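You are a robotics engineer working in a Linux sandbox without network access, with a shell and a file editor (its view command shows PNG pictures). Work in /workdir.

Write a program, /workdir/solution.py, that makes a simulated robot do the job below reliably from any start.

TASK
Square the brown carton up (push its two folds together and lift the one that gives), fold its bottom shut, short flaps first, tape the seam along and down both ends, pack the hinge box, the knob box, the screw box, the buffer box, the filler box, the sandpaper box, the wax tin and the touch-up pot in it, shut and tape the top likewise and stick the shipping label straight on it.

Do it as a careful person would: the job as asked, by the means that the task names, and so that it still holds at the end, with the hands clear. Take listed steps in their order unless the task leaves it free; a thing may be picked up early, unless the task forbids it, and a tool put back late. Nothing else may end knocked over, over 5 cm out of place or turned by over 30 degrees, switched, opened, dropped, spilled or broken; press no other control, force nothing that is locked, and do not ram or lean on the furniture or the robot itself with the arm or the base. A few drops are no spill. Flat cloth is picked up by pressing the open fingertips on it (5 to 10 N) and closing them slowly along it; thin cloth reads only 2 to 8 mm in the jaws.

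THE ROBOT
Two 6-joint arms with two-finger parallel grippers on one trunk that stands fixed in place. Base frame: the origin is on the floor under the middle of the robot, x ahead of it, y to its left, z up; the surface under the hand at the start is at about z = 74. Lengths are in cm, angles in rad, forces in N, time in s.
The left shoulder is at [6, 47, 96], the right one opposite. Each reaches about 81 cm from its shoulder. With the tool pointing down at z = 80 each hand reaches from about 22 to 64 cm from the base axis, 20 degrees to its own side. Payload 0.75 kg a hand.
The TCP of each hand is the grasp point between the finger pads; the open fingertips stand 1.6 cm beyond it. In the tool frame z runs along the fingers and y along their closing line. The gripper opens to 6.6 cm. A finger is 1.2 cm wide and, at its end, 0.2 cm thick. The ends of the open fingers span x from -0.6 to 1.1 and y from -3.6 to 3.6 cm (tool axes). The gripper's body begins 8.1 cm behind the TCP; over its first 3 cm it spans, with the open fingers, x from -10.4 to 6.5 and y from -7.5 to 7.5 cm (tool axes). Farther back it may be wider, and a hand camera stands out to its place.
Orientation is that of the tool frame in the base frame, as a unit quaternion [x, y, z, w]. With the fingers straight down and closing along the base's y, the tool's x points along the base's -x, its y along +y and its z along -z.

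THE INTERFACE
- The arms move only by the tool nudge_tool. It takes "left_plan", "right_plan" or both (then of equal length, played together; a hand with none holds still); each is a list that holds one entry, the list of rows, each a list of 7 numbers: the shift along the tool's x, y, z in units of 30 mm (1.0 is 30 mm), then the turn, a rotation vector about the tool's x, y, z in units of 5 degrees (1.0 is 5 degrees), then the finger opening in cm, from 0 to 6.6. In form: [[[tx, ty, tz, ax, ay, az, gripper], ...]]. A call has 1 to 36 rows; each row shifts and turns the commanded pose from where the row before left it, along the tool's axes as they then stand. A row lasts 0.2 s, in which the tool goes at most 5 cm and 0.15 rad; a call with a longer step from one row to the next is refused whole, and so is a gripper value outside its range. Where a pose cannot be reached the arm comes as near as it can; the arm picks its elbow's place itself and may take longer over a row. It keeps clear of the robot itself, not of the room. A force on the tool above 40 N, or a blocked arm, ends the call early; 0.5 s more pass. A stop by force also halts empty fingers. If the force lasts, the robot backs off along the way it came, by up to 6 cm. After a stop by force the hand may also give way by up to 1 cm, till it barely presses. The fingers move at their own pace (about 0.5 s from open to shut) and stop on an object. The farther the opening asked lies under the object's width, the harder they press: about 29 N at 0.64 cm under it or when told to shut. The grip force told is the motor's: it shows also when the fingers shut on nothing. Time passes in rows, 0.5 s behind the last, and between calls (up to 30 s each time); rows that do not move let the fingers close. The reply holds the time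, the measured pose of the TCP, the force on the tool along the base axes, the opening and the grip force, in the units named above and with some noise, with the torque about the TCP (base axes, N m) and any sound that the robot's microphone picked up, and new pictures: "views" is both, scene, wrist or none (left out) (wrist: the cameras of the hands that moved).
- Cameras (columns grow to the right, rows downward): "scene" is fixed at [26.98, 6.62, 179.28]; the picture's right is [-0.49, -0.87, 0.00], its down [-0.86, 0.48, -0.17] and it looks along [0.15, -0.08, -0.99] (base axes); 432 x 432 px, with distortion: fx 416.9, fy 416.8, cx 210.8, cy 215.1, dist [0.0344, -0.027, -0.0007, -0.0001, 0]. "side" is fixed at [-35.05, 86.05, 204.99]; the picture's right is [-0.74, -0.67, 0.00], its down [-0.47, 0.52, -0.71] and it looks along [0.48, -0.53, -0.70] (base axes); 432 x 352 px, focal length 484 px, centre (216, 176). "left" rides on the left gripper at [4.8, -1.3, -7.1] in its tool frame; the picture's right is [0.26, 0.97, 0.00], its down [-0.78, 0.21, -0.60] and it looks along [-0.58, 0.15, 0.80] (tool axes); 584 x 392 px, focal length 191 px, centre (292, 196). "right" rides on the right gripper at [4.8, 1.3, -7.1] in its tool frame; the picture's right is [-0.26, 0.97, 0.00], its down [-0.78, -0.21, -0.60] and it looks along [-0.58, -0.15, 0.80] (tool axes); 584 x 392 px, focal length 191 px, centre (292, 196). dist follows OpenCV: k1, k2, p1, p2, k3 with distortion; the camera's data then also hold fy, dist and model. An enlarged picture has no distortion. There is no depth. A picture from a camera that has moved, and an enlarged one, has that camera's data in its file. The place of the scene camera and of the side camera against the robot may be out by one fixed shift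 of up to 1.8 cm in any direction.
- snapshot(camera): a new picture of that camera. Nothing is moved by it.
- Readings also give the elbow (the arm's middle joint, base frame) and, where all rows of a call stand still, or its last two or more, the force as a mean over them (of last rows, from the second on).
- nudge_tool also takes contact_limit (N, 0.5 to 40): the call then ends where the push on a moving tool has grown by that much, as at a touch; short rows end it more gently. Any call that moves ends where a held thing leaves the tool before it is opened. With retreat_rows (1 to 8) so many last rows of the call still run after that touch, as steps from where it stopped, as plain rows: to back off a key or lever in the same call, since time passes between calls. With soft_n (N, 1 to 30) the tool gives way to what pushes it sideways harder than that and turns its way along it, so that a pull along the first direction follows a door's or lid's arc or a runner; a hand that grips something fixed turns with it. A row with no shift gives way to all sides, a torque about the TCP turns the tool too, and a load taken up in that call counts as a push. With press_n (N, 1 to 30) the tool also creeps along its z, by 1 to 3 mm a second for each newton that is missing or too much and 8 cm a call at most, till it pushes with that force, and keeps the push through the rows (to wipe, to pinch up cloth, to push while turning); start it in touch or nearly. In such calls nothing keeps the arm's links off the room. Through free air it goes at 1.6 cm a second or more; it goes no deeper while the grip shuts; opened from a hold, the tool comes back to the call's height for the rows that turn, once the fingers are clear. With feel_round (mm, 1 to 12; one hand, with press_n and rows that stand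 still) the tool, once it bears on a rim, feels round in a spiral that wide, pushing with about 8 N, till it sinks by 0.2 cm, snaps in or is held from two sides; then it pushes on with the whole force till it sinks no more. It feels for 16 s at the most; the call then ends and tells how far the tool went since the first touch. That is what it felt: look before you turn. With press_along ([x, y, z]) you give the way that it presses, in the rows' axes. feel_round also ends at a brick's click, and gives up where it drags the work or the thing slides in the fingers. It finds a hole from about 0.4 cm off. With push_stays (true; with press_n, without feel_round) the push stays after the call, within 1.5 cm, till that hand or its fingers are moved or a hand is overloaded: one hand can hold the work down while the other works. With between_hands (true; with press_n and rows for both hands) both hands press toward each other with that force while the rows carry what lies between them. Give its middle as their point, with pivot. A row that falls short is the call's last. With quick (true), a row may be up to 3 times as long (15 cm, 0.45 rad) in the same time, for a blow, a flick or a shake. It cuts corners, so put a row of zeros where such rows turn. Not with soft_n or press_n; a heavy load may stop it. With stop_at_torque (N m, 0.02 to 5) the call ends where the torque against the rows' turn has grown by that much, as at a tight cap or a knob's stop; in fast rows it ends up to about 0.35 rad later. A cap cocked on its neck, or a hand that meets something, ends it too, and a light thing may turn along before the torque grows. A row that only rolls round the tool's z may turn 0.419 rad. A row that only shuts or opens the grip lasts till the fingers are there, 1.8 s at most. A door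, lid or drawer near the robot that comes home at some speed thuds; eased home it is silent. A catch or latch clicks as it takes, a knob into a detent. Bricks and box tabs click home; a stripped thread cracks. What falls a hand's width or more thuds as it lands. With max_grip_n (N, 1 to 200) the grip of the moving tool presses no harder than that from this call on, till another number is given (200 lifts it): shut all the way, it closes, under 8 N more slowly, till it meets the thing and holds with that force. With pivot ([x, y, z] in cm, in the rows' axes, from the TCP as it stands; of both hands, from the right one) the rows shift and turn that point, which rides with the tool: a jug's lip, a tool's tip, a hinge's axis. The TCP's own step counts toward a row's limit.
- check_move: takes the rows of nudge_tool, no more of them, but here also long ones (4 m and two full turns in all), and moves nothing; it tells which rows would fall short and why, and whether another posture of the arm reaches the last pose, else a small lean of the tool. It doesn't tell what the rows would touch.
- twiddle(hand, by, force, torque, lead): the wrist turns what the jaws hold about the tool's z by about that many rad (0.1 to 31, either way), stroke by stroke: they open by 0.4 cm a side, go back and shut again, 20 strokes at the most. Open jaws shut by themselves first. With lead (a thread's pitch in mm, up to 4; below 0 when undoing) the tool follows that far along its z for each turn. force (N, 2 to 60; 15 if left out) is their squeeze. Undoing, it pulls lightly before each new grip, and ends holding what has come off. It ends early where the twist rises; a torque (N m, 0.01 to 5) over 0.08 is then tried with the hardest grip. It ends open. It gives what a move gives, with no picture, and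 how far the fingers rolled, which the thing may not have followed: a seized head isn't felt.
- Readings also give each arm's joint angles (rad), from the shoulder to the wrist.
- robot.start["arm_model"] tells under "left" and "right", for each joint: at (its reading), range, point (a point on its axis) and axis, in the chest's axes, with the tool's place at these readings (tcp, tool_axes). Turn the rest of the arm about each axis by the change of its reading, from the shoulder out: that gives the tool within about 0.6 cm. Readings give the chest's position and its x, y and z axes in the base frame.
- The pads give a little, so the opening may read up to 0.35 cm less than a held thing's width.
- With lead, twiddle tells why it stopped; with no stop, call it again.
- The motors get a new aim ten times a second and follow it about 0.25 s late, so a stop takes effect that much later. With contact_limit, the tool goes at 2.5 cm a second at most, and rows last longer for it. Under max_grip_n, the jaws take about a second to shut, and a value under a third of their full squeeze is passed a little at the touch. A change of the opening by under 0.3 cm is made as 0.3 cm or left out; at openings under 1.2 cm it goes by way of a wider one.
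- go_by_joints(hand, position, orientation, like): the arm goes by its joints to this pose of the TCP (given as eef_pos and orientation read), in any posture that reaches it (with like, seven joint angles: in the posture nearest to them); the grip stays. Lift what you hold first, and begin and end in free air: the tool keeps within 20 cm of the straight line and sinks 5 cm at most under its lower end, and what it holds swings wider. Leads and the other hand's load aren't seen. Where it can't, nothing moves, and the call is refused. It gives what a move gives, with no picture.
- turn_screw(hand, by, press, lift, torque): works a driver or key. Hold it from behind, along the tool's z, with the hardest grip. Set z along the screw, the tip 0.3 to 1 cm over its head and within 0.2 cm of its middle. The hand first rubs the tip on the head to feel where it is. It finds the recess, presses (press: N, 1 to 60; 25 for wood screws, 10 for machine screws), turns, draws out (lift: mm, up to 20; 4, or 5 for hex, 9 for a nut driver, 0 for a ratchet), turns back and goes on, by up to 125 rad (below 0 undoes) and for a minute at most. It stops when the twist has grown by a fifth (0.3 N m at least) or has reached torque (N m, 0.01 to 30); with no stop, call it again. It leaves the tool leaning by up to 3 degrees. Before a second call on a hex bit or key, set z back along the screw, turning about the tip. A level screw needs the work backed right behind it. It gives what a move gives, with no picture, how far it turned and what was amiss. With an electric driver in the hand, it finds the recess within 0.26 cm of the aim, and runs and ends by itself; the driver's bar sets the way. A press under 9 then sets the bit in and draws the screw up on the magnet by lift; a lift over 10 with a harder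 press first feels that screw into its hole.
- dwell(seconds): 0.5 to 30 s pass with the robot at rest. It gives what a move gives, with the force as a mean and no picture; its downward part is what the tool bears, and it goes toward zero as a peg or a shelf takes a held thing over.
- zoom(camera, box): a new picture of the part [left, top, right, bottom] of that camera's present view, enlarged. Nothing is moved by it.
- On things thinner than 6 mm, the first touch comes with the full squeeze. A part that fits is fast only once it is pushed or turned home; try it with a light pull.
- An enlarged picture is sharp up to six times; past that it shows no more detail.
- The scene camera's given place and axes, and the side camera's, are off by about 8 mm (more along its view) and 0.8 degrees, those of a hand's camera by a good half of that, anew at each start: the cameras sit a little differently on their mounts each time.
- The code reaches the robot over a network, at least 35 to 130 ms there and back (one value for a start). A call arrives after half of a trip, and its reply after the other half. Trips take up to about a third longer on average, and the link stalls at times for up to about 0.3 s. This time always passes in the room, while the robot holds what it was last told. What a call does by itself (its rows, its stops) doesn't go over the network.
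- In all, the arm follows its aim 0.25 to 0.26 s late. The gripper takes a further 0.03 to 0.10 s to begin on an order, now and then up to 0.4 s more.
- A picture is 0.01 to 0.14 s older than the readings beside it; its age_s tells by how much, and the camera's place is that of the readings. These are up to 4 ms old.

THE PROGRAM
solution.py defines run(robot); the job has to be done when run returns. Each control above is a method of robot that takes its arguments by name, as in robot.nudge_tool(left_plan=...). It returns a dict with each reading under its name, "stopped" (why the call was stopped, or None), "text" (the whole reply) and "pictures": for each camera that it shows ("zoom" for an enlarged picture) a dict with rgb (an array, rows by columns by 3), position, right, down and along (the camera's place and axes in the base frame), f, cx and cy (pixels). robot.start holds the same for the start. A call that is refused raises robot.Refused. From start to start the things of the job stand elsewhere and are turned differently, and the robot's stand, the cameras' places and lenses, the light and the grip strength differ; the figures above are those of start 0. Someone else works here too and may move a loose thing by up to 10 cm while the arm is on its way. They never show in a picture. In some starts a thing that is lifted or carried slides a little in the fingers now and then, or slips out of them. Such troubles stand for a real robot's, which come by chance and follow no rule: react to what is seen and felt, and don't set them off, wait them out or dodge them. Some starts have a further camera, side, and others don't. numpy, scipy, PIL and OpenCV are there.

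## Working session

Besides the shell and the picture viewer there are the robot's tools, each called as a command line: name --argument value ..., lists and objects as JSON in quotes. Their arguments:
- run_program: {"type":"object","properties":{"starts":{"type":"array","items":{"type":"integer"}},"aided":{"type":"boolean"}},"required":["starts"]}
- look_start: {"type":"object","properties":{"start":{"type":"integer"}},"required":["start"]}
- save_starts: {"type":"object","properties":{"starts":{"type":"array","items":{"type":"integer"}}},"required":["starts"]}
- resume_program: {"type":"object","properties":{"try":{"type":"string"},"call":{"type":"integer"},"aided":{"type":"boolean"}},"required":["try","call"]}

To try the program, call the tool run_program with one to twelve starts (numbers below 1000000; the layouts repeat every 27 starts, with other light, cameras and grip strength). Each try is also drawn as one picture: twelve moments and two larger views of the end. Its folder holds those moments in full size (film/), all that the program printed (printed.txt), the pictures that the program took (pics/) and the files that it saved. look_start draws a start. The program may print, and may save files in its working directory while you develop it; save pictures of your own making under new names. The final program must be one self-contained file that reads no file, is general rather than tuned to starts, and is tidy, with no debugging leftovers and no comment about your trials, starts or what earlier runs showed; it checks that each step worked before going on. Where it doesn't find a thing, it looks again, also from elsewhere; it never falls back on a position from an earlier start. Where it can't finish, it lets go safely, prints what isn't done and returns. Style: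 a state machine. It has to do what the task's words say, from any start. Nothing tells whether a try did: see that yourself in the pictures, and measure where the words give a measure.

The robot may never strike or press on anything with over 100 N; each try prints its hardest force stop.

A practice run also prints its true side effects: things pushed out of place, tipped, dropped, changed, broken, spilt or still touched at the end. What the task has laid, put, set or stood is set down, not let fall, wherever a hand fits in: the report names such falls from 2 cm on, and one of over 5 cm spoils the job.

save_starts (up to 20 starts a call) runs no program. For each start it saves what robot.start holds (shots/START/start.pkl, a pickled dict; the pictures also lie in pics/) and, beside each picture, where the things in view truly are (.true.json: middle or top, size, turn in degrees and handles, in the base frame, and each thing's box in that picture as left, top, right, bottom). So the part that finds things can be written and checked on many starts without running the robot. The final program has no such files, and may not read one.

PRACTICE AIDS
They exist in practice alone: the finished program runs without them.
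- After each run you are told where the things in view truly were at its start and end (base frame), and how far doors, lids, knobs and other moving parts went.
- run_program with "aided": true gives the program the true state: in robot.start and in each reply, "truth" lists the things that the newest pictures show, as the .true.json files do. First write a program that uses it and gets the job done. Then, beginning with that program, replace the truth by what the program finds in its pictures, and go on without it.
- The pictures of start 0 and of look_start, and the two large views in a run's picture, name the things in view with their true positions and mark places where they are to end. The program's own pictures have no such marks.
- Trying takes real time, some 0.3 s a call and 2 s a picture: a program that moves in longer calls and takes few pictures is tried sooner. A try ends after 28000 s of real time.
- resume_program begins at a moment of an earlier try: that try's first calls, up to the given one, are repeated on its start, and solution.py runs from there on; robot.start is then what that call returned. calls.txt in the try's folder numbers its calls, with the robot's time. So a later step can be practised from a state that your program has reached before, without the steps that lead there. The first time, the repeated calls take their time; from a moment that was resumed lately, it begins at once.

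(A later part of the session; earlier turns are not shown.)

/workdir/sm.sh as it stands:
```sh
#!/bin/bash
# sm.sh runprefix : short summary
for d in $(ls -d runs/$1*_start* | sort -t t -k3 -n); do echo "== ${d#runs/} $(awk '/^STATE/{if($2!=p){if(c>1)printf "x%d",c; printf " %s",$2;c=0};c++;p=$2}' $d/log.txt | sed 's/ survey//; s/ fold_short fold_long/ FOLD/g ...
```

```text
truly, at the end (base frame, cm): brown carton middle [41.2, -1.3, 79.2], turned -36.0 degrees; hinge box middle [38.4, -5.3, 76.1], turned 145.0 degrees; brown carton inside top [36.1, -8.3, 74.8], turned -36.0 degrees; knob box middle [33.5, -11.2, 76.3], turned 144.0 degrees; screw box middle [33.3, -10.9, 79.7], turned -47.0 degrees; buffer box middle [31.5, -0.9, 75.8], turned -38.0 degrees; filler box middle [27.9, -6.7, 75.8], turned -41.0 degrees; sandpaper box middle [45.1, -9.6, 76.0], turned 133.0 degrees; wax tin middle [41.3, -16.4, 76.0], turned -3.0 degrees; touch-up pot middle [38.2, -5.4, 79.9], turned -42.0 degrees; shipping label middle [38.4, -5.3, 84.6], turned -125.0 degrees; end rail middle [39.0, 32.5, 84.3], turned -90.0 degrees; middle rail middle [45.5, 32.5, 84.3], turned -90.0 degrees; brown carton back top flap middle [33.7, -12.0, 84.3], turned to 89.9 degrees (shut 90.0, open 0.0); pin hinge middle [30.5, 29.7, 76.0], turned -90.0 degrees; pin hinge middle [30.5, 37.3, 76.0], turned -90.0 degrees
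truly, parts that move: brown carton left wall turns from 90 (shut) to 0 (open) degrees: 2 at the start, 2 to 93.2 on the way, 89.3 at the end; brown carton left bottom flap turns from 90 (shut) to 0 (open) degrees: 0 at the start, 0 to 172 on the way, 89.7 at the end; brown carton front bottom flap turns from 90 (shut) to 0 (open) degrees: 0 at the start, -1.6 to 90.6 on the way, 90 at the end; brown carton back wall turns from 90 (shut) to 0 (open) degrees: 178 at the start, 45 to 178 on the way, 90.7 at the end; brown carton left top flap turns from 90 (shut) to 0 (open) degrees: 0 at the start, 0 to 143.9 on the way, 90 at the end; brown carton right bottom flap turns from 90 (shut) to 0 (open) degrees: -0 at the start, -0 to 172 on the way, 89.8 at the end; brown carton back top flap turns from 90 (shut) to 0 (open) degrees: 0 at the start, 0 to 90.3 on the way, 89.9 at the end; brown carton front top flap turns from 90 (shut) to 0 (open) degrees: 0 at the start, 0 to 90.3 on the way, 90.3 at the end

start 170: the program ran to its end; ended at 801 s after 436 calls; force stops 0; side effects: none; picture: runs/095_start170/film.png
truly, at the start (base frame, cm): brown carton middle [44.8, -2.0, 74.2], turned -85.0 degrees; hinge box middle [32.7, 13.5, 75.8], turned -7.0 degrees; brown carton inside top [40.3, -2.4, 82.8], turned -85.0 degrees; knob box middle [31.6, 23.3, 76.0], turned -139.0 degrees; screw box middle [47.7, 19.2, 75.4], turned -98.0 degrees; buffer box middle [41.1, 22.5, 75.1], turned 90.0 degrees; filler box middle [61.3, 35.6, 75.1], turned -143.0 degrees; sandpaper box middle [62.2, 8.1, 75.2], turned -87.0 degrees; wax tin middle [58.6, 25.3, 75.3], turned -154.0 degrees; touch-up pot middle [49.1, 28.5, 76.0], turned 159.0 degrees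; shipping label middle [66.2, -26.3, 81.5], turned -94.0 degrees; brown carton front bottom flap middle [35.4, -2.8, 74.2], turned to 0.0 degrees (shut 90.0, open 0.0); brown carton left bottom flap middle [35.5, 0.7, 74.9], turned to 0.0 degrees (shut 90.0, open 0.0); brown carton left wall middle [44.5, 1.5, 74.9], turned to 2.0 degrees (shut 90.0, open 0.0); brown carton back bottom flap middle [36.9, -19.7, 75.2], turned to 0.0 degrees (shut 90.0, open 0.0); brown carton back wall middle [46.3, -18.9, 75.2], turned to 178.0 degrees (shut 90.0, open 0.0)
truly, at the end (base frame, cm): brown carton middle [41.0, -2.8, 79.2], turned -83.0 degrees; hinge box middle [36.0, -3.5, 76.2], turned 97.0 degrees; brown carton inside top [32.4, -3.8, 74.8], turned -83.0 degrees; knob box middle [28.8, -4.9, 76.4], turned -83.0 degrees; screw box middle [47.7, 19.2, 75.4], turned -98.0 degrees; buffer box middle [27.9, 4.0, 76.1], turned -82.0 degrees; filler box middle [61.3, 35.6, 75.1], turned -143.0 degrees; sandpaper box middle [30.3, -12.4, 76.5], turned -91.0 degrees; wax tin middle [37.8, -12.7, 76.4], turned -149.0 degrees; touch-up pot middle [49.1, 28.5, 76.0], turned 159.0 degrees; shipping label middle [66.2, -26.3, 81.5], turned -94.0 degrees; brown carton right top flap middle [33.9, -16.3, 88.2], turned to -0.0 degrees (shut 90.0, open 0.0); end rail middle [39.0, 42.5, 84.3], turned -90.0 degrees; middle rail middle [45.5, 42.5, 84.3], turned -90.0 degrees; brown carton left top flap middle [30.8, 7.9, 88.2], turned to -0.0 degrees (shut 90.0, open 0.0); pin hinge middle [30.5, 39.7, 76.0], turned -90.0 degrees
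truly, parts that move: brown carton front bottom flap turns from 90 (shut) to 0 (open) degrees: 0 at the start, -1.4 to 90.4 on the way, 90.2 at the end; brown carton left bottom flap turns from 90 (shut) to 0 (open) degrees: 0 at the start, 0 to 172 on the way, 94.7 at the end; brown carton left wall turns from 90 (shut) to 0 (open) degrees: 2 at the start, 2 to 104.9 on the way, 87.7 at the end; brown carton back bottom flap turns from 90 (shut) to 0 (open) degrees: 0 at the start, -2.5 to 90.6 on the way, 90.4 at the end; brown carton back wall turns from 90 (shut) to 0 (open) degrees: 178 at the start, 46.1 to 178 on the way, 92.3 at the end; brown carton right bottom flap turns from 90 (shut) to 0 (open) degrees: -0 at the start, -0 to 172 on the way, 96.6 at the end; brown carton right wall turns from 90 (shut) to 0 (open) degrees: 2 at the start, 2 to 133.9 on the way, 87.7 at the end; brown carton back top flap turns from 90 (shut) to 0 (open) degrees: 0 at the start, 0 to 0.1 on the way, 0.1 at the end

start 173: the program ran to its end; ended at 1144 s after 645 calls; force stops 6, the hardest at 51 N; side effects: none; picture: runs/095_start173/film.png
truly, at the start (base frame, cm): brown carton middle [42.6, 4.7, 74.2], turned -88.0 degrees; hinge box middle [26.6, 24.3, 75.8], turned -88.0 degrees; brown carton inside top [38.2, 4.5, 82.8], turned -88.0 degrees; knob box middle [33.9, 36.0, 76.0], turned 8.0 degrees; screw box middle [62.1, 8.3, 75.4], turned -28.0 degrees; buffer box middle [55.3, 30.8, 75.1], turned 7.0 degrees; filler box middle [62.3, 19.4, 75.1], turned 105.0 degrees; sandpaper box middle [44.9, 36.6, 75.2], turned 89.0 degrees; wax tin middle [36.8, 26.5, 75.3], turned -178.0 degrees; touch-up pot middle [48.7, 23.0,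 76.0], turned -41.0 degrees; shipping label middle [63.1, -15.3, 81.5], turned -116.0 degrees; brown carton back bottom flap middle [33.9, -12.6, 75.2], turned to 0.0 degrees (shut 90.0, open 0.0); brown carton back wall middle [43.2, -12.3, 75.2], turned to 178.0 degrees (shut 90.0, open 0.0); brown carton right bottom flap middle [34.4, -16.1, 74.5], turned to -0.0 degrees (shut 90.0, open 0.0); brown carton front bottom flap middle [33.3, 4.3, 74.2], turned to 0.0 degrees (shut 90.0, open 0.0); end rail middle [39.0, 52.5, 84.3], turned -90.0 degrees
truly, at the end (base frame, cm): brown carton middle [40.9, -1.3, 79.2], turned -35.0 degrees; hinge box middle [38.1, -5.8, 76.3], turned 147.0 degrees; brown carton inside top [36.0, -8.4, 74.8], turned -35.0 degrees; knob box middle [33.4, -12.0, 76.3], turned -124.0 degrees; screw box middle [33.3, -11.7, 79.7], turned -35.0 degrees; buffer box middle [30.7, -1.3, 75.8], turned 143.0 degrees; filler box middle [27.4, -7.5, 75.8], turned -34.0 degrees; sandpaper box middle [45.0, -10.1, 76.0], turned -36.0 degrees; wax tin middle [40.9, -16.3, 76.0], turned 145.0 degrees; touch-up pot middle [37.8, -6.2, 80.1], turned -75.0 degrees; shipping label middle [63.1, -15.3, 81.5], turned -116.0 degrees; brown carton back top flap middle [33.6, -12.1, 84.3], turned to 90.1 degrees (shut 90.0, open 0.0); end rail middle [39.0, 52.5, 84.3], turned -90.0 degrees; brown carton back wall middle [31.2, -15.7, 79.2], turned to 90.7 degrees (shut 90.0, open 0.0); brown carton right top flap middle [42.5, -13.0, 83.9], turned to 90.0 degrees (shut 90.0, open 0.0); middle rail middle [45.5, 52.5, 84.3], turned -90.0 degrees
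truly, parts that move: brown carton back bottom flap turns from 90 (shut) to 0 (open) degrees: 0 at the start, -2.5 to 90.8 on the way, 90.3 at the end; brown carton back wall turns from 90 (shut) to 0 (open) degrees: 178 at the start, 45 to 178 on the way, 90.7 at the end; brown carton right bottom flap turns from 90 (shut) to 0 (open) degrees: -0 at the start, -0 to 172 on the way, 89.8 at the end; brown carton front bottom flap turns from 90 (shut) to 0 (open) degrees: 0 at the start, -1 to 90.6 on the way, 90 at the end; brown carton left bottom flap turns from 90 (shut) to 0 (open) degrees: 0 at the start, 0 to 172 on the way, 89.8 at the end; brown carton right wall turns from 90 (shut) to 0 (open) degrees: 2 at the start, 2 to 135 on the way, 89.3 at the end; brown carton left top flap turns from 90 (shut) to 0 (open) degrees: 0 at the start, 0 to 143.9 on the way, 90.1 at the end; brown carton front top flap turns from 90 (shut) to 0 (open) degrees: 0 at the start, -0.4 to 90.3 on the way, 90.3 at the end

start 174: the program ran to its end; ended at 1179 s after 624 calls; force stops 0; side effects: none; picture: runs/095_start174/film.png
truly, at the start (base frame, cm): brown carton middle [33.9, -6.2, 74.2], turned -82.0 degrees; hinge box middle [31.7, 16.4, 75.8], turned -75.0 degrees; brown carton inside top [29.5, -6.8, 82.8], turned -82.0 degrees; knob box middle [31.9, 25.6, 76.0], turned -84.0 degrees; screw box middle [41.5, 20.3, 75.4], turned 63.0 degrees; buffer box middle [40.6, 29.5, 75.1], turned 153.0 degrees; filler box middle [41.5, 10.9, 75.1], turned -157.0 degrees; sandpaper box middle [57.2, 29.8, 75.2], turned 65.0 degrees; wax tin middle [55.4, 16.6, 75.3], turned 117.0 degrees; touch-up pot middle [61.4, -3.3, 76.0], turned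 166.0 degrees; shipping label middle [68.3, -25.2, 81.5], turned -109.0 degrees; brown carton left wall middle [33.5, -2.7, 74.9], turned to 2.0 degrees (shut 90.0, open 0.0); end rail middle [39.0, 42.5, 84.3], turned -90.0 degrees; brown carton left top flap middle [42.4, -1.5, 74.9], turned to 0.0 degrees (shut 90.0, open 0.0); brown carton left bottom flap middle [24.6, -3.9, 74.9], turned to 0.0 degrees (shut 90.0, open 0.0); brown carton front top flap middle [43.2, -4.9, 74.2], turned to 0.0 degrees (shut 90.0, open 0.0)
truly, at the end (base frame, cm): brown carton middle [40.7, -1.4, 79.2], turned -34.0 degrees; hinge box middle [37.8, -5.6, 76.3], turned 146.0 degrees; brown carton inside top [35.9, -8.6, 74.8], turned -34.0 degrees; knob box middle [33.1, -11.6, 76.3], turned 56.0 degrees; screw box middle [32.9, -11.4, 79.7], turned -36.0 degrees; buffer box middle [30.1, -1.1, 75.8], turned 143.0 degrees; filler box middle [27.3, -7.8, 75.8], turned 149.0 degrees; sandpaper box middle [45.0, -9.7, 76.0], turned -35.0 degrees; wax tin middle [40.5, -16.2, 76.0], turned 141.0 degrees; touch-up pot middle [38.0, -5.8, 80.1], turned 92.0 degrees; shipping label middle [38.1, -5.8, 84.5], turned -122.0 degrees; end rail middle [39.0, 42.5, 84.3], turned -90.0 degrees; middle rail middle [45.5, 42.5, 84.3], turned -90.0 degrees; brown carton back top flap middle [33.6, -12.3, 84.3], turned to 89.8 degrees (shut 90.0, open 0.0); pin hinge middle [30.5, 39.7, 76.0], turned -90.0 degrees; brown carton back wall middle [31.1, -15.9, 79.2], turned to 90.7 degrees (shut 90.0, open 0.0)
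truly, parts that move: brown carton left wall turns from 90 (shut) to 0 (open) degrees: 2 at the start, 2 to 90.4 on the way, 89.3 at the end; brown carton left top flap turns from 90 (shut) to 0 (open) degrees: 0 at the start, 0 to 143.9 on the way, 90 at the end; brown carton left bottom flap turns from 90 (shut) to 0 (open) degrees: 0 at the start, 0 to 172 on the way, 89.7 at the end; brown carton front top flap turns from 90 (shut) to 0 (open) degrees: 0 at the start, 0 to 90.3 on the way, 90.3 at the end; brown carton back wall turns from 90 (shut) to 0 (open) degrees: 178 at the start, 45 to 178 on the way, 90.7 at the end; brown carton back bottom flap turns from 90 (shut) to 0 (open) degrees: 0 at the start, -2.5 to 90.6 on the way, 90.2 at the end; brown carton front bottom flap turns from 90 (shut) to 0 (open) degrees: 0 at the start, -1.3 to 90.2 on the way, 90 at the end; brown carton right top flap turns from 90 (shut) to 0 (open) degrees: -0 at the start, -0 to 139.6 on the way, 90 at the end

start 176: the program ran to its end; ended at 986 s after 471 calls; force stops 1, the hardest at 40 N; side effects: none; picture: runs/095_start176/film.png
truly, at the start (base frame, cm): brown carton middle [41.0, -13.5, 74.2], turned -90.0 degrees; hinge box middle [31.5, 6.5, 75.8], turned -87.0 degrees; brown carton inside top [36.5, -13.5, 82.8], turned -90.0 degrees; knob box middle [39.8, 7.9, 76.0], turned 156.0 degrees; screw box middle [58.5, -0.8, 75.4], turned 75.0 degrees; buffer box middle [40.1, 22.2, 75.1], turned 123.0 degrees; filler box middle [63.8, -12.4, 75.1], turned -19.0 degrees; sandpaper box middle [49.2, 22.1, 75.2], turned -77.0 degrees; wax tin middle [52.4, 7.7, 75.3], turned 145.0 degrees; touch-up pot middle [60.7, 23.5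, 76.0], turned -142.0 degrees; shipping label middle [65.5, -38.0, 81.5], turned -90.0 degrees; brown carton front bottom flap middle [31.6, -13.5, 74.2], turned to 0.0 degrees (shut 90.0, open 0.0); brown carton left wall middle [41.0, -10.0, 74.9], turned to 2.0 degrees (shut 90.0, open 0.0); brown carton left bottom flap middle [32.0, -10.0, 74.9], turned to 0.0 degrees (shut 90.0, open 0.0); brown carton back wall middle [41.0, -30.5, 75.2], turned to 178.0 degrees (shut 90.0, open 0.0); brown carton back bottom flap middle [31.6, -30.5, 75.2], turned to 0.0 degrees (shut 90.0, open 0.0)
truly, at the end (base frame, cm): brown carton middle [30.1, -19.4, 87.6], turned -42.0 degrees; hinge box middle [63.8, 32.4, 75.8], turned 167.0 degrees; brown carton inside top [35.9, -12.9, 92.1], turned -42.0 degrees; knob box middle [60.0, 42.7, 76.0], turned -4.0 degrees; screw box middle [47.3, 4.0, 75.4], turned 97.0 degrees; buffer box middle [39.9, 22.0, 75.1], turned 143.0 degrees; filler box middle [63.8, -12.4, 75.1], turned -19.0 degrees; sandpaper box middle [50.6, 20.5, 75.2], turned -29.0 degrees; wax tin middle [45.6, 13.2, 75.3], turned -16.0 degrees; touch-up pot middle [60.7, 23.5, 76.0], turned -142.0 degrees; shipping label middle [65.5, -38.0, 81.5], turned -90.0 degrees; brown carton front bottom flap middle [33.0, -16.1, 92.7], turned to 90.4 degrees (shut 90.0, open 0.0); brown carton right bottom flap middle [42.2, -18.3, 91.2], turned to 104.7 degrees (shut 90.0, open 0.0); end rail middle [39.0, 32.5, 84.3], turned -90.0 degrees; middle rail middle [45.5, 32.5, 84.3], turned -90.0 degrees; brown carton right wall middle [45.2, -21.2, 87.6], turned to 88.3 degrees (shut 90.0, open 0.0)
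truly, parts that move: brown carton front bottom flap turns from 90 (shut) to 0 (open) degrees: 0 at the start, -0.1 to 90.7 on the way, 90.4 at the end; brown carton left wall turns from 90 (shut) to 0 (open) degrees: 2 at the start, 2 to 93.7 on the way, 88.3 at the end; brown carton left bottom flap turns from 90 (shut) to 0 (open) degrees: 0 at the start, 0 to 172 on the way, 104.5 at the end; brown carton back wall turns from 90 (shut) to 0 (open) degrees: 178 at the start, 45 to 178 on the way, 91.7 at the end; brown carton back bottom flap turns from 90 (shut) to 0 (open) degrees: 0 at the start, -2.6 to 90.7 on the way, 90.7 at the end; brown carton right bottom flap turns from 90 (shut) to 0 (open) degrees: -0 at the start, -0 to 172 on the way, 104.7 at the end; brown carton right wall turns from 90 (shut) to 0 (open) degrees: 2 at the start, 2 to 135 on the way, 88.3 at the end; brown carton back top flap turns from 90 (shut) to 0 (open) degrees: 0 at the start, -0.2 to 0 on the way, -0.2 at the end

start 178: the program ran to its end; ended at 1080 s after 573 calls; force stops 0; side effects: none; picture: runs/095_start178/film.png
truly, at the start (base frame, cm): brown carton middle [41.0, 6.5, 74.2], turned -90.0 degrees; hinge box middle [37.0, 22.6, 75.8], turned 178.0 degrees; brown carton inside top [36.5, 6.5, 82.8], turned -90.0 degrees; knob box middle [37.1, 32.0, 76.0], turned 6.0 degrees; screw box middle [62.1, 19.1, 75.4], turned -79.0 degrees; buffer box middle [48.1, 25.7, 75.1], turned -146.0 degrees; filler box middle [59.9, 10.2, 75.1], turned 68.0 degrees; sandpaper box middle [44.3, 43.3, 75.2], turned -147.0 degrees; wax tin middle [61.0, 30.0, 75.3], turned -62.0 degrees; touch-up pot middle [58.3, 44.8, 76.0], turned 82.0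 degrees; shipping label middle [65.5, -18.0, 81.5], turned -90.0 degrees; middle rail middle [45.5, 52.5, 84.3], turned -90.0 degrees; end rail middle [39.0, 52.5, 84.3], turned -90.0 degrees; end rail middle [52.0, 52.5, 84.3], turned -90.0 degrees; brown carton back bottom flap middle [31.6, -10.5, 75.2], turned to 0.0 degrees (shut 90.0, open 0.0); brown carton back wall middle [41.0, -10.5, 75.2], turned to 178.0 degrees (shut 90.0, open 0.0)
truly, at the end (base frame, cm): brown carton middle [40.5, -1.2, 79.2], turned -39.0 degrees; hinge box middle [38.0, -4.3, 76.1], turned 144.0 degrees; knob box middle [32.4, -10.5, 76.3], turned 145.0 degrees; screw box middle [32.8, -10.7, 79.7], turned -38.0 degrees; buffer box middle [43.6, -10.4, 75.8], turned 142.0 degrees; filler box middle [38.8, -16.0, 75.8], turned 138.0 degrees; sandpaper box middle [26.1, -6.8, 76.0], turned -48.0 degrees; wax tin middle [30.0, -0.2, 76.0], turned 152.0 degrees; touch-up pot middle [36.8, -5.3, 79.9], turned -39.0 degrees; shipping label middle [38.6, -2.9, 84.5], turned -121.0 degrees; brown carton back top flap middle [32.4, -11.5, 84.3], turned to 90.2 degrees (shut 90.0, open 0.0); end rail middle [39.0, 52.5, 84.3], turned -90.0 degrees; brown carton right top flap middle [41.2, -13.0, 83.9], turned to 90.0 degrees (shut 90.0, open 0.0); brown carton back wall middle [29.7, -14.8, 79.2], turned to 90.8 degrees (shut 90.0, open 0.0); middle rail middle [45.5, 52.5, 84.3], turned -90.0 degrees; pin hinge middle [30.5, 49.7, 76.0], turned -90.0 degrees
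truly, parts that move: brown carton back bottom flap turns from 90 (shut) to 0 (open) degrees: 0 at the start, -2.5 to 90.6 on the way, 90 at the end; brown carton back wall turns from 90 (shut) to 0 (open) degrees: 178 at the start, 45 to 178 on the way, 90.8 at the end; brown carton left bottom flap turns from 90 (shut) to 0 (open) degrees: 0 at the start, 0 to 172 on the way, 89.7 at the end; brown carton front bottom flap turns from 90 (shut) to 0 (open) degrees: 0 at the start, -1.4 to 90.6 on the way, 90 at the end; brown carton left wall turns from 90 (shut) to 0 (open) degrees: 2 at the start, 2 to 91.2 on the way, 89.2 at the end; brown carton left top flap turns from 90 (shut) to 0 (open) degrees: 0 at the start, 0 to 139.7 on the way, 90 at the end; brown carton front top flap turns from 90 (shut) to 0 (open) degrees: 0 at the start, 0 to 90.3 on the way, 90.3 at the end; brown carton back top flap turns from 90 (shut) to 0 (open) degrees: 0 at the start, -0.3 to 90.3 on the way, 90.2 at the end

start 179: the program ran to its end; ended at 1195 s after 657 calls; force stops 0; side effects: none; picture: runs/095_start179/film.png
truly, at the start (base frame, cm): brown carton middle [38.6, -13.6, 74.2], turned -91.0 degrees; hinge box middle [41.4, 4.9, 75.8], turned 141.0 degrees; brown carton inside top [34.2, -13.5, 82.8], turned -91.0 degrees; knob box middle [34.0, 19.9, 76.0], turned 112.0 degrees; screw box middle [59.9, 10.5, 75.4], turned 141.0 degrees; buffer box middle [63.6, -7.8, 75.1], turned -90.0 degrees; filler box middle [58.9, -24.7, 75.1], turned -16.0 degrees; sandpaper box middle [42.6, 22.3, 75.2], turned 98.0 degrees; wax tin middle [51.0, 4.1, 75.3], turned -122.0 degrees; touch-up pot middle [32.3, 5.6, 76.0], turned -158.0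 degrees; shipping label middle [75.3, -38.0, 81.5], turned -70.0 degrees; brown carton left bottom flap middle [29.7, -9.9, 74.9], turned to 0.0 degrees (shut 90.0, open 0.0); brown carton left wall middle [38.7, -10.1, 74.9], turned to 2.0 degrees (shut 90.0, open 0.0); end rail middle [39.0, 32.5, 84.3], turned -90.0 degrees; brown carton back wall middle [38.2, -30.6, 75.2], turned to 178.0 degrees (shut 90.0, open 0.0); brown carton back top flap middle [47.6, -30.9, 75.2], turned to 0.0 degrees (shut 90.0, open 0.0)
truly, at the end (base frame, cm): brown carton middle [41.2, -1.0, 79.2], turned -35.0 degrees; hinge box middle [38.2, -5.3, 76.1], turned 148.0 degrees; brown carton inside top [36.2, -8.1, 74.8], turned -35.0 degrees; knob box middle [33.7, -11.3, 76.3], turned -35.0 degrees; screw box middle [40.8, -15.7, 76.1], turned 144.0 degrees; buffer box middle [32.9, -10.7, 79.4], turned 145.0 degrees; filler box middle [27.8, -6.9, 75.8], turned 143.0 degrees; sandpaper box middle [44.9, -9.2, 76.0], turned -49.0 degrees; wax tin middle [30.7, -0.7, 76.0], turned 84.0 degrees; touch-up pot middle [38.0, -5.2, 79.9], turned -147.0 degrees; shipping label middle [38.4, -4.3, 84.5], turned 52.0 degrees; end rail middle [39.0, 32.5, 84.3], turned -90.0 degrees; middle rail middle [45.5, 32.5, 84.3], turned -90.0 degrees; brown carton back top flap middle [33.7, -11.7, 84.3], turned to 89.9 degrees (shut 90.0, open 0.0); pin hinge middle [30.5, 29.7, 76.0], turned -90.0 degrees; pin hinge middle [30.5, 37.3, 76.0], turned -90.0 degrees
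truly, parts that move: brown carton left bottom flap turns from 90 (shut) to 0 (open) degrees: 0 at the start, -0.7 to 172 on the way, 89.8 at the end; brown carton left wall turns from 90 (shut) to 0 (open) degrees: 2 at the start, 2 to 94.1 on the way, 90 at the end; brown carton back wall turns from 90 (shut) to 0 (open) degrees: 178 at the start, 45 to 178 on the way, 90 at the end; brown carton back top flap turns from 90 (shut) to 0 (open) degrees: 0 at the start, 0 to 90.3 on the way, 89.9 at the end; brown carton front bottom flap turns from 90 (shut) to 0 (open) degrees: 0 at the start, -1.4 to 90.7 on the way, 90 at the end; brown carton front top flap turns from 90 (shut) to 0 (open) degrees: 0 at the start, 0 to 90.3 on the way, 90.3 at the end; brown carton left top flap turns from 90 (shut) to 0 (open) degrees: 0 at the start, -0.1 to 139.7 on the way, 90 at the end; brown carton back bottom flap turns from 90 (shut) to 0 (open) degrees: 0 at the start, -2.6 to 90.7 on the way, 90.2 at the end

start 177: the program ran to its end; ended at 937 s after 483 calls; force stops 0; side effects: none; picture: runs/095_start177/film.png
truly, at the start (base frame, cm): brown carton middle [46.0, 1.5, 74.2], turned -90.0 degrees; hinge box middle [32.9, 19.0, 75.8], turned 73.0 degrees; brown carton inside top [41.5, 1.5, 82.8], turned -90.0 degrees; knob box middle [32.4, 32.3, 76.0], turned 118.0 degrees; screw box middle [66.3, 12.0, 75.4], turned 46.0 degrees; buffer box middle [46.3, 35.9, 75.1], turned 18.0 degrees; filler box middle [53.5, 21.5, 75.1], turned -87.0 degrees; sandpaper box middle [54.4, 37.0, 75.2], turned 88.0 degrees; wax tin middle [44.5, 26.7, 75.3], turned -158.0 degrees; touch-up pot middle [65.8, 36.7, 76.0], turned 157.0 degrees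; shipping label middle [70.5, -23.0, 81.5], turned -90.0 degrees; end rail middle [44.0, 47.5, 84.3], turned -90.0 degrees; middle rail middle [50.5, 47.5, 84.3], turned -90.0 degrees; pin hinge middle [35.5, 44.7, 76.0], turned -90.0 degrees; brown carton left bottom flap middle [37.0, 5.0, 74.9], turned to 0.0 degrees (shut 90.0, open 0.0); brown carton left wall middle [46.0, 5.0, 74.9], turned to 2.0 degrees (shut 90.0, open 0.0)
truly, at the end (base frame, cm): brown carton middle [41.4, -3.0, 79.2], turned -84.0 degrees; hinge box middle [36.4, -3.8, 76.3], turned -85.0 degrees; brown carton inside top [32.8, -3.9, 74.8], turned -84.0 degrees; knob box middle [28.7, -3.8, 76.3], turned -84.0 degrees; screw box middle [66.3, 12.0, 75.4], turned 46.0 degrees; buffer box middle [35.5, 5.2, 75.8], turned 95.0 degrees; filler box middle [28.7, 3.0, 75.8], turned 96.0 degrees; sandpaper box middle [38.0, -11.9, 76.0], turned -85.0 degrees; wax tin middle [30.1, -12.9, 76.0], turned 113.0 degrees; touch-up pot middle [35.9, -4.0, 80.1], turned 74.0 degrees; shipping label middle [70.5, -23.0, 81.5], turned -90.0 degrees; brown carton right top flap middle [34.1, -16.3, 88.2], turned to 0.2 degrees (shut 90.0, open 0.0); brown carton left top flap middle [31.6, 7.9, 88.2], turned to -0.0 degrees (shut 90.0, open 0.0); end rail middle [44.0, 47.5, 84.3], turned -90.0 degrees; brown carton back top flap middle [24.2, -5.4, 88.6], turned to 0.3 degrees (shut 90.0, open 0.0); brown carton right wall middle [34.1, -16.3, 79.2], turned to 87.7 degrees (shut 90.0, open 0.0)
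truly, parts that move: brown carton left bottom flap turns from 90 (shut) to 0 (open) degrees: 0 at the start, 0 to 172 on the way, 90 at the end; brown carton left wall turns from 90 (shut) to 0 (open) degrees: 2 at the start, 2 to 90.3 on the way, 87.7 at the end; brown carton back bottom flap turns from 90 (shut) to 0 (open) degrees: 0 at the start, -2.6 to 90.7 on the way, 90.3 at the end; brown carton right bottom flap turns from 90 (shut) to 0 (open) degrees: -0 at the start, -0 to 172 on the way, 96 at the end; brown carton back wall turns from 90 (shut) to 0 (open) degrees: 178 at the start, 45 to 178 on the way, 92.3 at the end; brown carton front bottom flap turns from 90 (shut) to 0 (open) degrees: 0 at the start, -1.4 to 90.7 on the way, 90.3 at the end; brown carton right wall turns from 90 (shut) to 0 (open) degrees: 2 at the start, 2 to 135 on the way, 87.7 at the end; brown carton right top flap turns from 90 (shut) to 0 (open) degrees: -0 at the start, -0 to 0.2 on the way, 0.2 at the end

start 188: the program ran to its end; ended at 1311 s after 679 calls; force stops 0; side effects: none; picture: runs/095_start188/film.png
truly, at the start (base frame, cm): brown carton middle [41.0, 6.5, 74.2], turned -90.0 degrees; hinge box middle [31.1, 32.2, 75.8], turned 166.0 degrees; brown carton inside top [36.5, 6.5, 82.8], turned -90.0 degrees; knob box middle [32.8, 42.3, 76.0], turned -80.0 degrees; screw box middle [46.2, 28.0, 75.4], turned -4.0 degrees; buffer box middle [62.8, 19.3, 75.1], turned 115.0 degrees; filler box middle [64.3, 8.0, 75.1], turned 42.0 degrees; sandpaper box middle [48.6, 42.9, 75.2], turned 95.0 degrees; wax tin middle [55.0, 21.6, 75.3], turned 7.0 degrees; touch-up pot middle [60.3, 36.2, 76.0], turned -81.0 degrees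; shipping label middle [65.5, -18.0, 81.5], turned -90.0 degrees; brown carton back bottom flap middle [31.6, -10.5, 75.2], turned to 0.0 degrees (shut 90.0, open 0.0); brown carton back wall middle [41.0, -10.5, 75.2], turned to 178.0 degrees (shut 90.0, open 0.0); end rail middle [39.0, 52.5, 84.3], turned -90.0 degrees; brown carton right bottom flap middle [32.0, -14.0, 74.5], turned to -0.0 degrees (shut 90.0, open 0.0); brown carton right wall middle [41.0, -14.0, 74.5], turned to 2.0 degrees (shut 90.0, open 0.0)
truly, at the end (base frame, cm): brown carton middle [40.1, -1.8, 79.2], turned -38.0 degrees; hinge box middle [38.0, -5.6, 76.3], turned 143.0 degrees; brown carton inside top [34.8, -8.7, 74.8], turned -38.0 degrees; knob box middle [32.8, -11.5, 76.3], turned 144.0 degrees; screw box middle [32.7, -11.2, 79.7], turned -38.0 degrees; buffer box middle [44.0, -11.1, 75.8], turned 141.0 degrees; filler box middle [38.6, -16.1, 75.8], turned 142.0 degrees; sandpaper box middle [27.0, -7.7, 76.0], turned 141.0 degrees; wax tin middle [30.2, -1.0, 76.0], turned -92.0 degrees; touch-up pot middle [36.8, -5.6, 80.1], turned -117.0 degrees; shipping label middle [37.8, -4.0, 84.5], turned -121.0 degrees; brown carton back top flap middle [32.3, -12.3, 84.3], turned to 89.9 degrees (shut 90.0, open 0.0); end rail middle [39.0, 52.5, 84.3], turned -90.0 degrees; brown carton right top flap middle [41.1, -13.6, 83.9], turned to 90.0 degrees (shut 90.0, open 0.0); brown carton back wall middle [29.6, -15.7, 79.2], turned to 90.8 degrees (shut 90.0, open 0.0); middle rail middle [45.5, 52.5, 84.3], turned -90.0 degrees
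truly, parts that move: brown carton back bottom flap turns from 90 (shut) to 0 (open) degrees: 0 at the start, -2.6 to 90.7 on the way, 90 at the end; brown carton back wall turns from 90 (shut) to 0 (open) degrees: 178 at the start, 45 to 178 on the way, 90.8 at the end; brown carton right bottom flap turns from 90 (shut) to 0 (open) degrees: -0 at the start, -0 to 172 on the way, 89.7 at the end; brown carton right wall turns from 90 (shut) to 0 (open) degrees: 2 at the start, 2 to 135 on the way, 89.2 at the end; brown carton left bottom flap turns from 90 (shut) to 0 (open) degrees: 0 at the start, 0 to 172 on the way, 89.7 at the end; brown carton front bottom flap turns from 90 (shut) to 0 (open) degrees: 0 at the start, 0 to 90.3 on the way, 90 at the end; brown carton left wall turns from 90 (shut) to 0 (open) degrees: 2 at the start, 2 to 91 on the way, 89.2 at the end; brown carton left top flap turns from 90 (shut) to 0 (open) degrees: 0 at the start, -1 to 139.7 on the way, 90 at the end
```

```bash
cd /workdir && ./sm.sh 095 "" 8
```

```text
== 095_start163  clearx2 OPEN stand FOLD TAPE turn_over packx10 FOLD TAPE LABEL | done 567 t 1094 | wall 86 
== 095_start164  clearx2 open_up R clear OPEN stand FOLD TAPE turn_over packx10 FOLD TAPE LABEL | done 674 t 1201 | wall 86 
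TROUBLE open_up 109 the flat carton does not give [2051]
  NOTE 314 settle:388 left hand out of reach, approached as far as the arm can: row 1 (row 1: the arm would meet the robot's body;
  NOTE 657 press_label:2446 right hand out of reach, approached as far as the arm can: row 16 (row 16: the arm can't take that pos
  NOTE 658 press_label:2446 right hand out of reach, approached as far as the arm can: row 1 (row 1: the arm can't take that pose 
== 095_start165  clear OPEN stand FOLD TAPE turn_over packx8 R assess packx4 FOLD fetch_gun tape R assess TAPE TAPE take_label | lay_label 749 t 1361 | wall 85 
TROUBLE pack 338 the fingers missed the screw box [2361, 1990]
TROUBLE tape 478 the tape does not stick [2250, 1828]
== 095_start167  clearx2 OPEN stand FOLD TAPE turn_over packx9 FOLD TAPE LABEL | done 607 t 1125 | wall 86 
  NOTE 591 press_label:2446 right hand out of reach, approached as far as the arm can: row 16 (row 16: the arm can't take that pos
== 095_start170  clearx2 OPEN square assess stand FOLD TAPE turn_over packx6 R assess pack R assess pack R assess pack R assess pack R assess pack R assess pack give_up | done 436 t 800 | wall 28 89 
TROUBLE pack 360 the filler box is out of reach [2360, 1941]
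TROUBLE pack 371 the filler box is out of reach [2360, 1941]
TROUBLE pack 383 the filler box is out of reach [2360, 1941]
TROUBLE pack 395 the filler box is out of reach [2360, 1941]
TROUBLE pack 407 the filler box is out of reach [2360, 1941]
TROUBLE pack 419 the filler box is out of reach [2360, 1941]
TROUBLE pack 431 the filler box is out of reach [2360, 1941]
== 095_start173  clearx2 OPEN stand FOLD TAPE turn_over packx10 FOLD TAPE take_label R assess take_label R assess take_label R assess take_label R assess take_label R assess take_label R assess give_up | done 645 t 1144 | wall 86 
TROUBLE take_label 523 row 3 (right hand):  47 N
TROUBLE take_label 544 row 3 (right hand):  48 N
TROUBLE take_label 565 row 3 (right hand):  45 N
TROUBLE take_label 586 row 3 (right hand):  47 N
TROUBLE take_label 607 row 4 (right hand):  50 N
TROUBLE take_label 628 row 3 (right hand):  51 N
  NOTE 632 park:1631 right hand out of reach, approached as far as the arm can: row 6 (row 6: the arm can't take that pose from th
== 095_start174  clearx2 OPEN stand FOLD TAPE turn_over packx3 R assess packx8 FOLD TAPE LABEL | done 624 t 1179 | wall 85 
TROUBLE pack 319 the fingers missed the buffer box [2361, 1990]
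== 095_start176  clearx2 OPEN stand FOLD TAPE turn_over R assess pack R assess pack R assess pack R assess packx8 R assess pack R assess pack give_up | done 471 t 986 | wall 85 
  NOTE 244 turn_over:2301 left hand out of reach, approached as far as the arm can: row 2 (row 2: the arm would meet the robot's b
TROUBLE turn_over 244 left hand out of reach, approached as far as the arm can: row 2 (row 2: the arm would meet the robot's body;
TROUBLE pack 269 row 7 (left hand):  40 N
TROUBLE pack 303 the knob box does not go in [2363, 2375]
TROUBLE pack 334 the knob box does not go in [2363, 2375]
TROUBLE pack 443 the filler box is out of reach [2360, 1941]
TROUBLE pack 454 the filler box is out of reach [2360, 1941]
TROUBLE pack 466 the filler box is out of reach [2360, 1941]
== 095_start177  clearx2 OPEN stand FOLD TAPE turn_over packx4 R assess packx6 R assess pack R assess pack R assess pack R assess pack R assess pack give_up | done 483 t 937 | wall 85 
TROUBLE pack 304 the fingers missed the wax tin [2361, 1990]
TROUBLE pack 388 the screw box does not slide [2360, 1941]
TROUBLE pack 406 the screw box does not slide [2360, 1941]
TROUBLE pack 424 the screw box does not slide [2360, 1941]
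TROUBLE pack 442 the screw box does not slide [2360, 1941]
TROUBLE pack 460 the screw box does not slide [2360, 1941]
TROUBLE pack 479 the screw box does not slide [2360, 1941]
== 095_start178  clearx2 OPEN stand FOLD TAPE turn_over packx9 FOLD TAPE LABEL | done 573 t 1080 | wall 85 
== 095_start179  clearx2 OPEN clear OPEN stand FOLD TAPE turn_over packx3 R assess packx8 FOLD TAPE LABEL | done 657 t 1195 | wall 2 85 
  NOTE 344 pick:1994 row 4 (left hand): the held thing left the tool; the commanded pose is now the measured one
TROUBLE pack 344 row 4 (left hand): the held thing left the tool; the commanded pose is now the measured one [2361, 1994]
== 095_start188  clearx2 OPEN stand FOLD TAPE turn_over packx7 R assess pack R assess pack R assess pack R assess pack R assess pack R assess packx5 FOLD TAPE LABEL | done 679 t 1311 | wall 86 
TROUBLE pack 319 the filler box does not slide [2360, 1941]
TROUBLE pack 341 the filler box does not slide [2360, 1941]
TROUBLE pack 361 the filler box does not slide [2360, 1941]
TROUBLE pack 382 the filler box does not slide [2360, 1941]
TROUBLE pack 402 the filler box does not slide [2360, 1941]
TROUBLE pack 424 the filler box does not slide [2360, 1941]
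  NOTE 641 take_label:2401 right hand out of reach, approached as far as the arm can: row 14 (row 14: the arm can't take that pose
```

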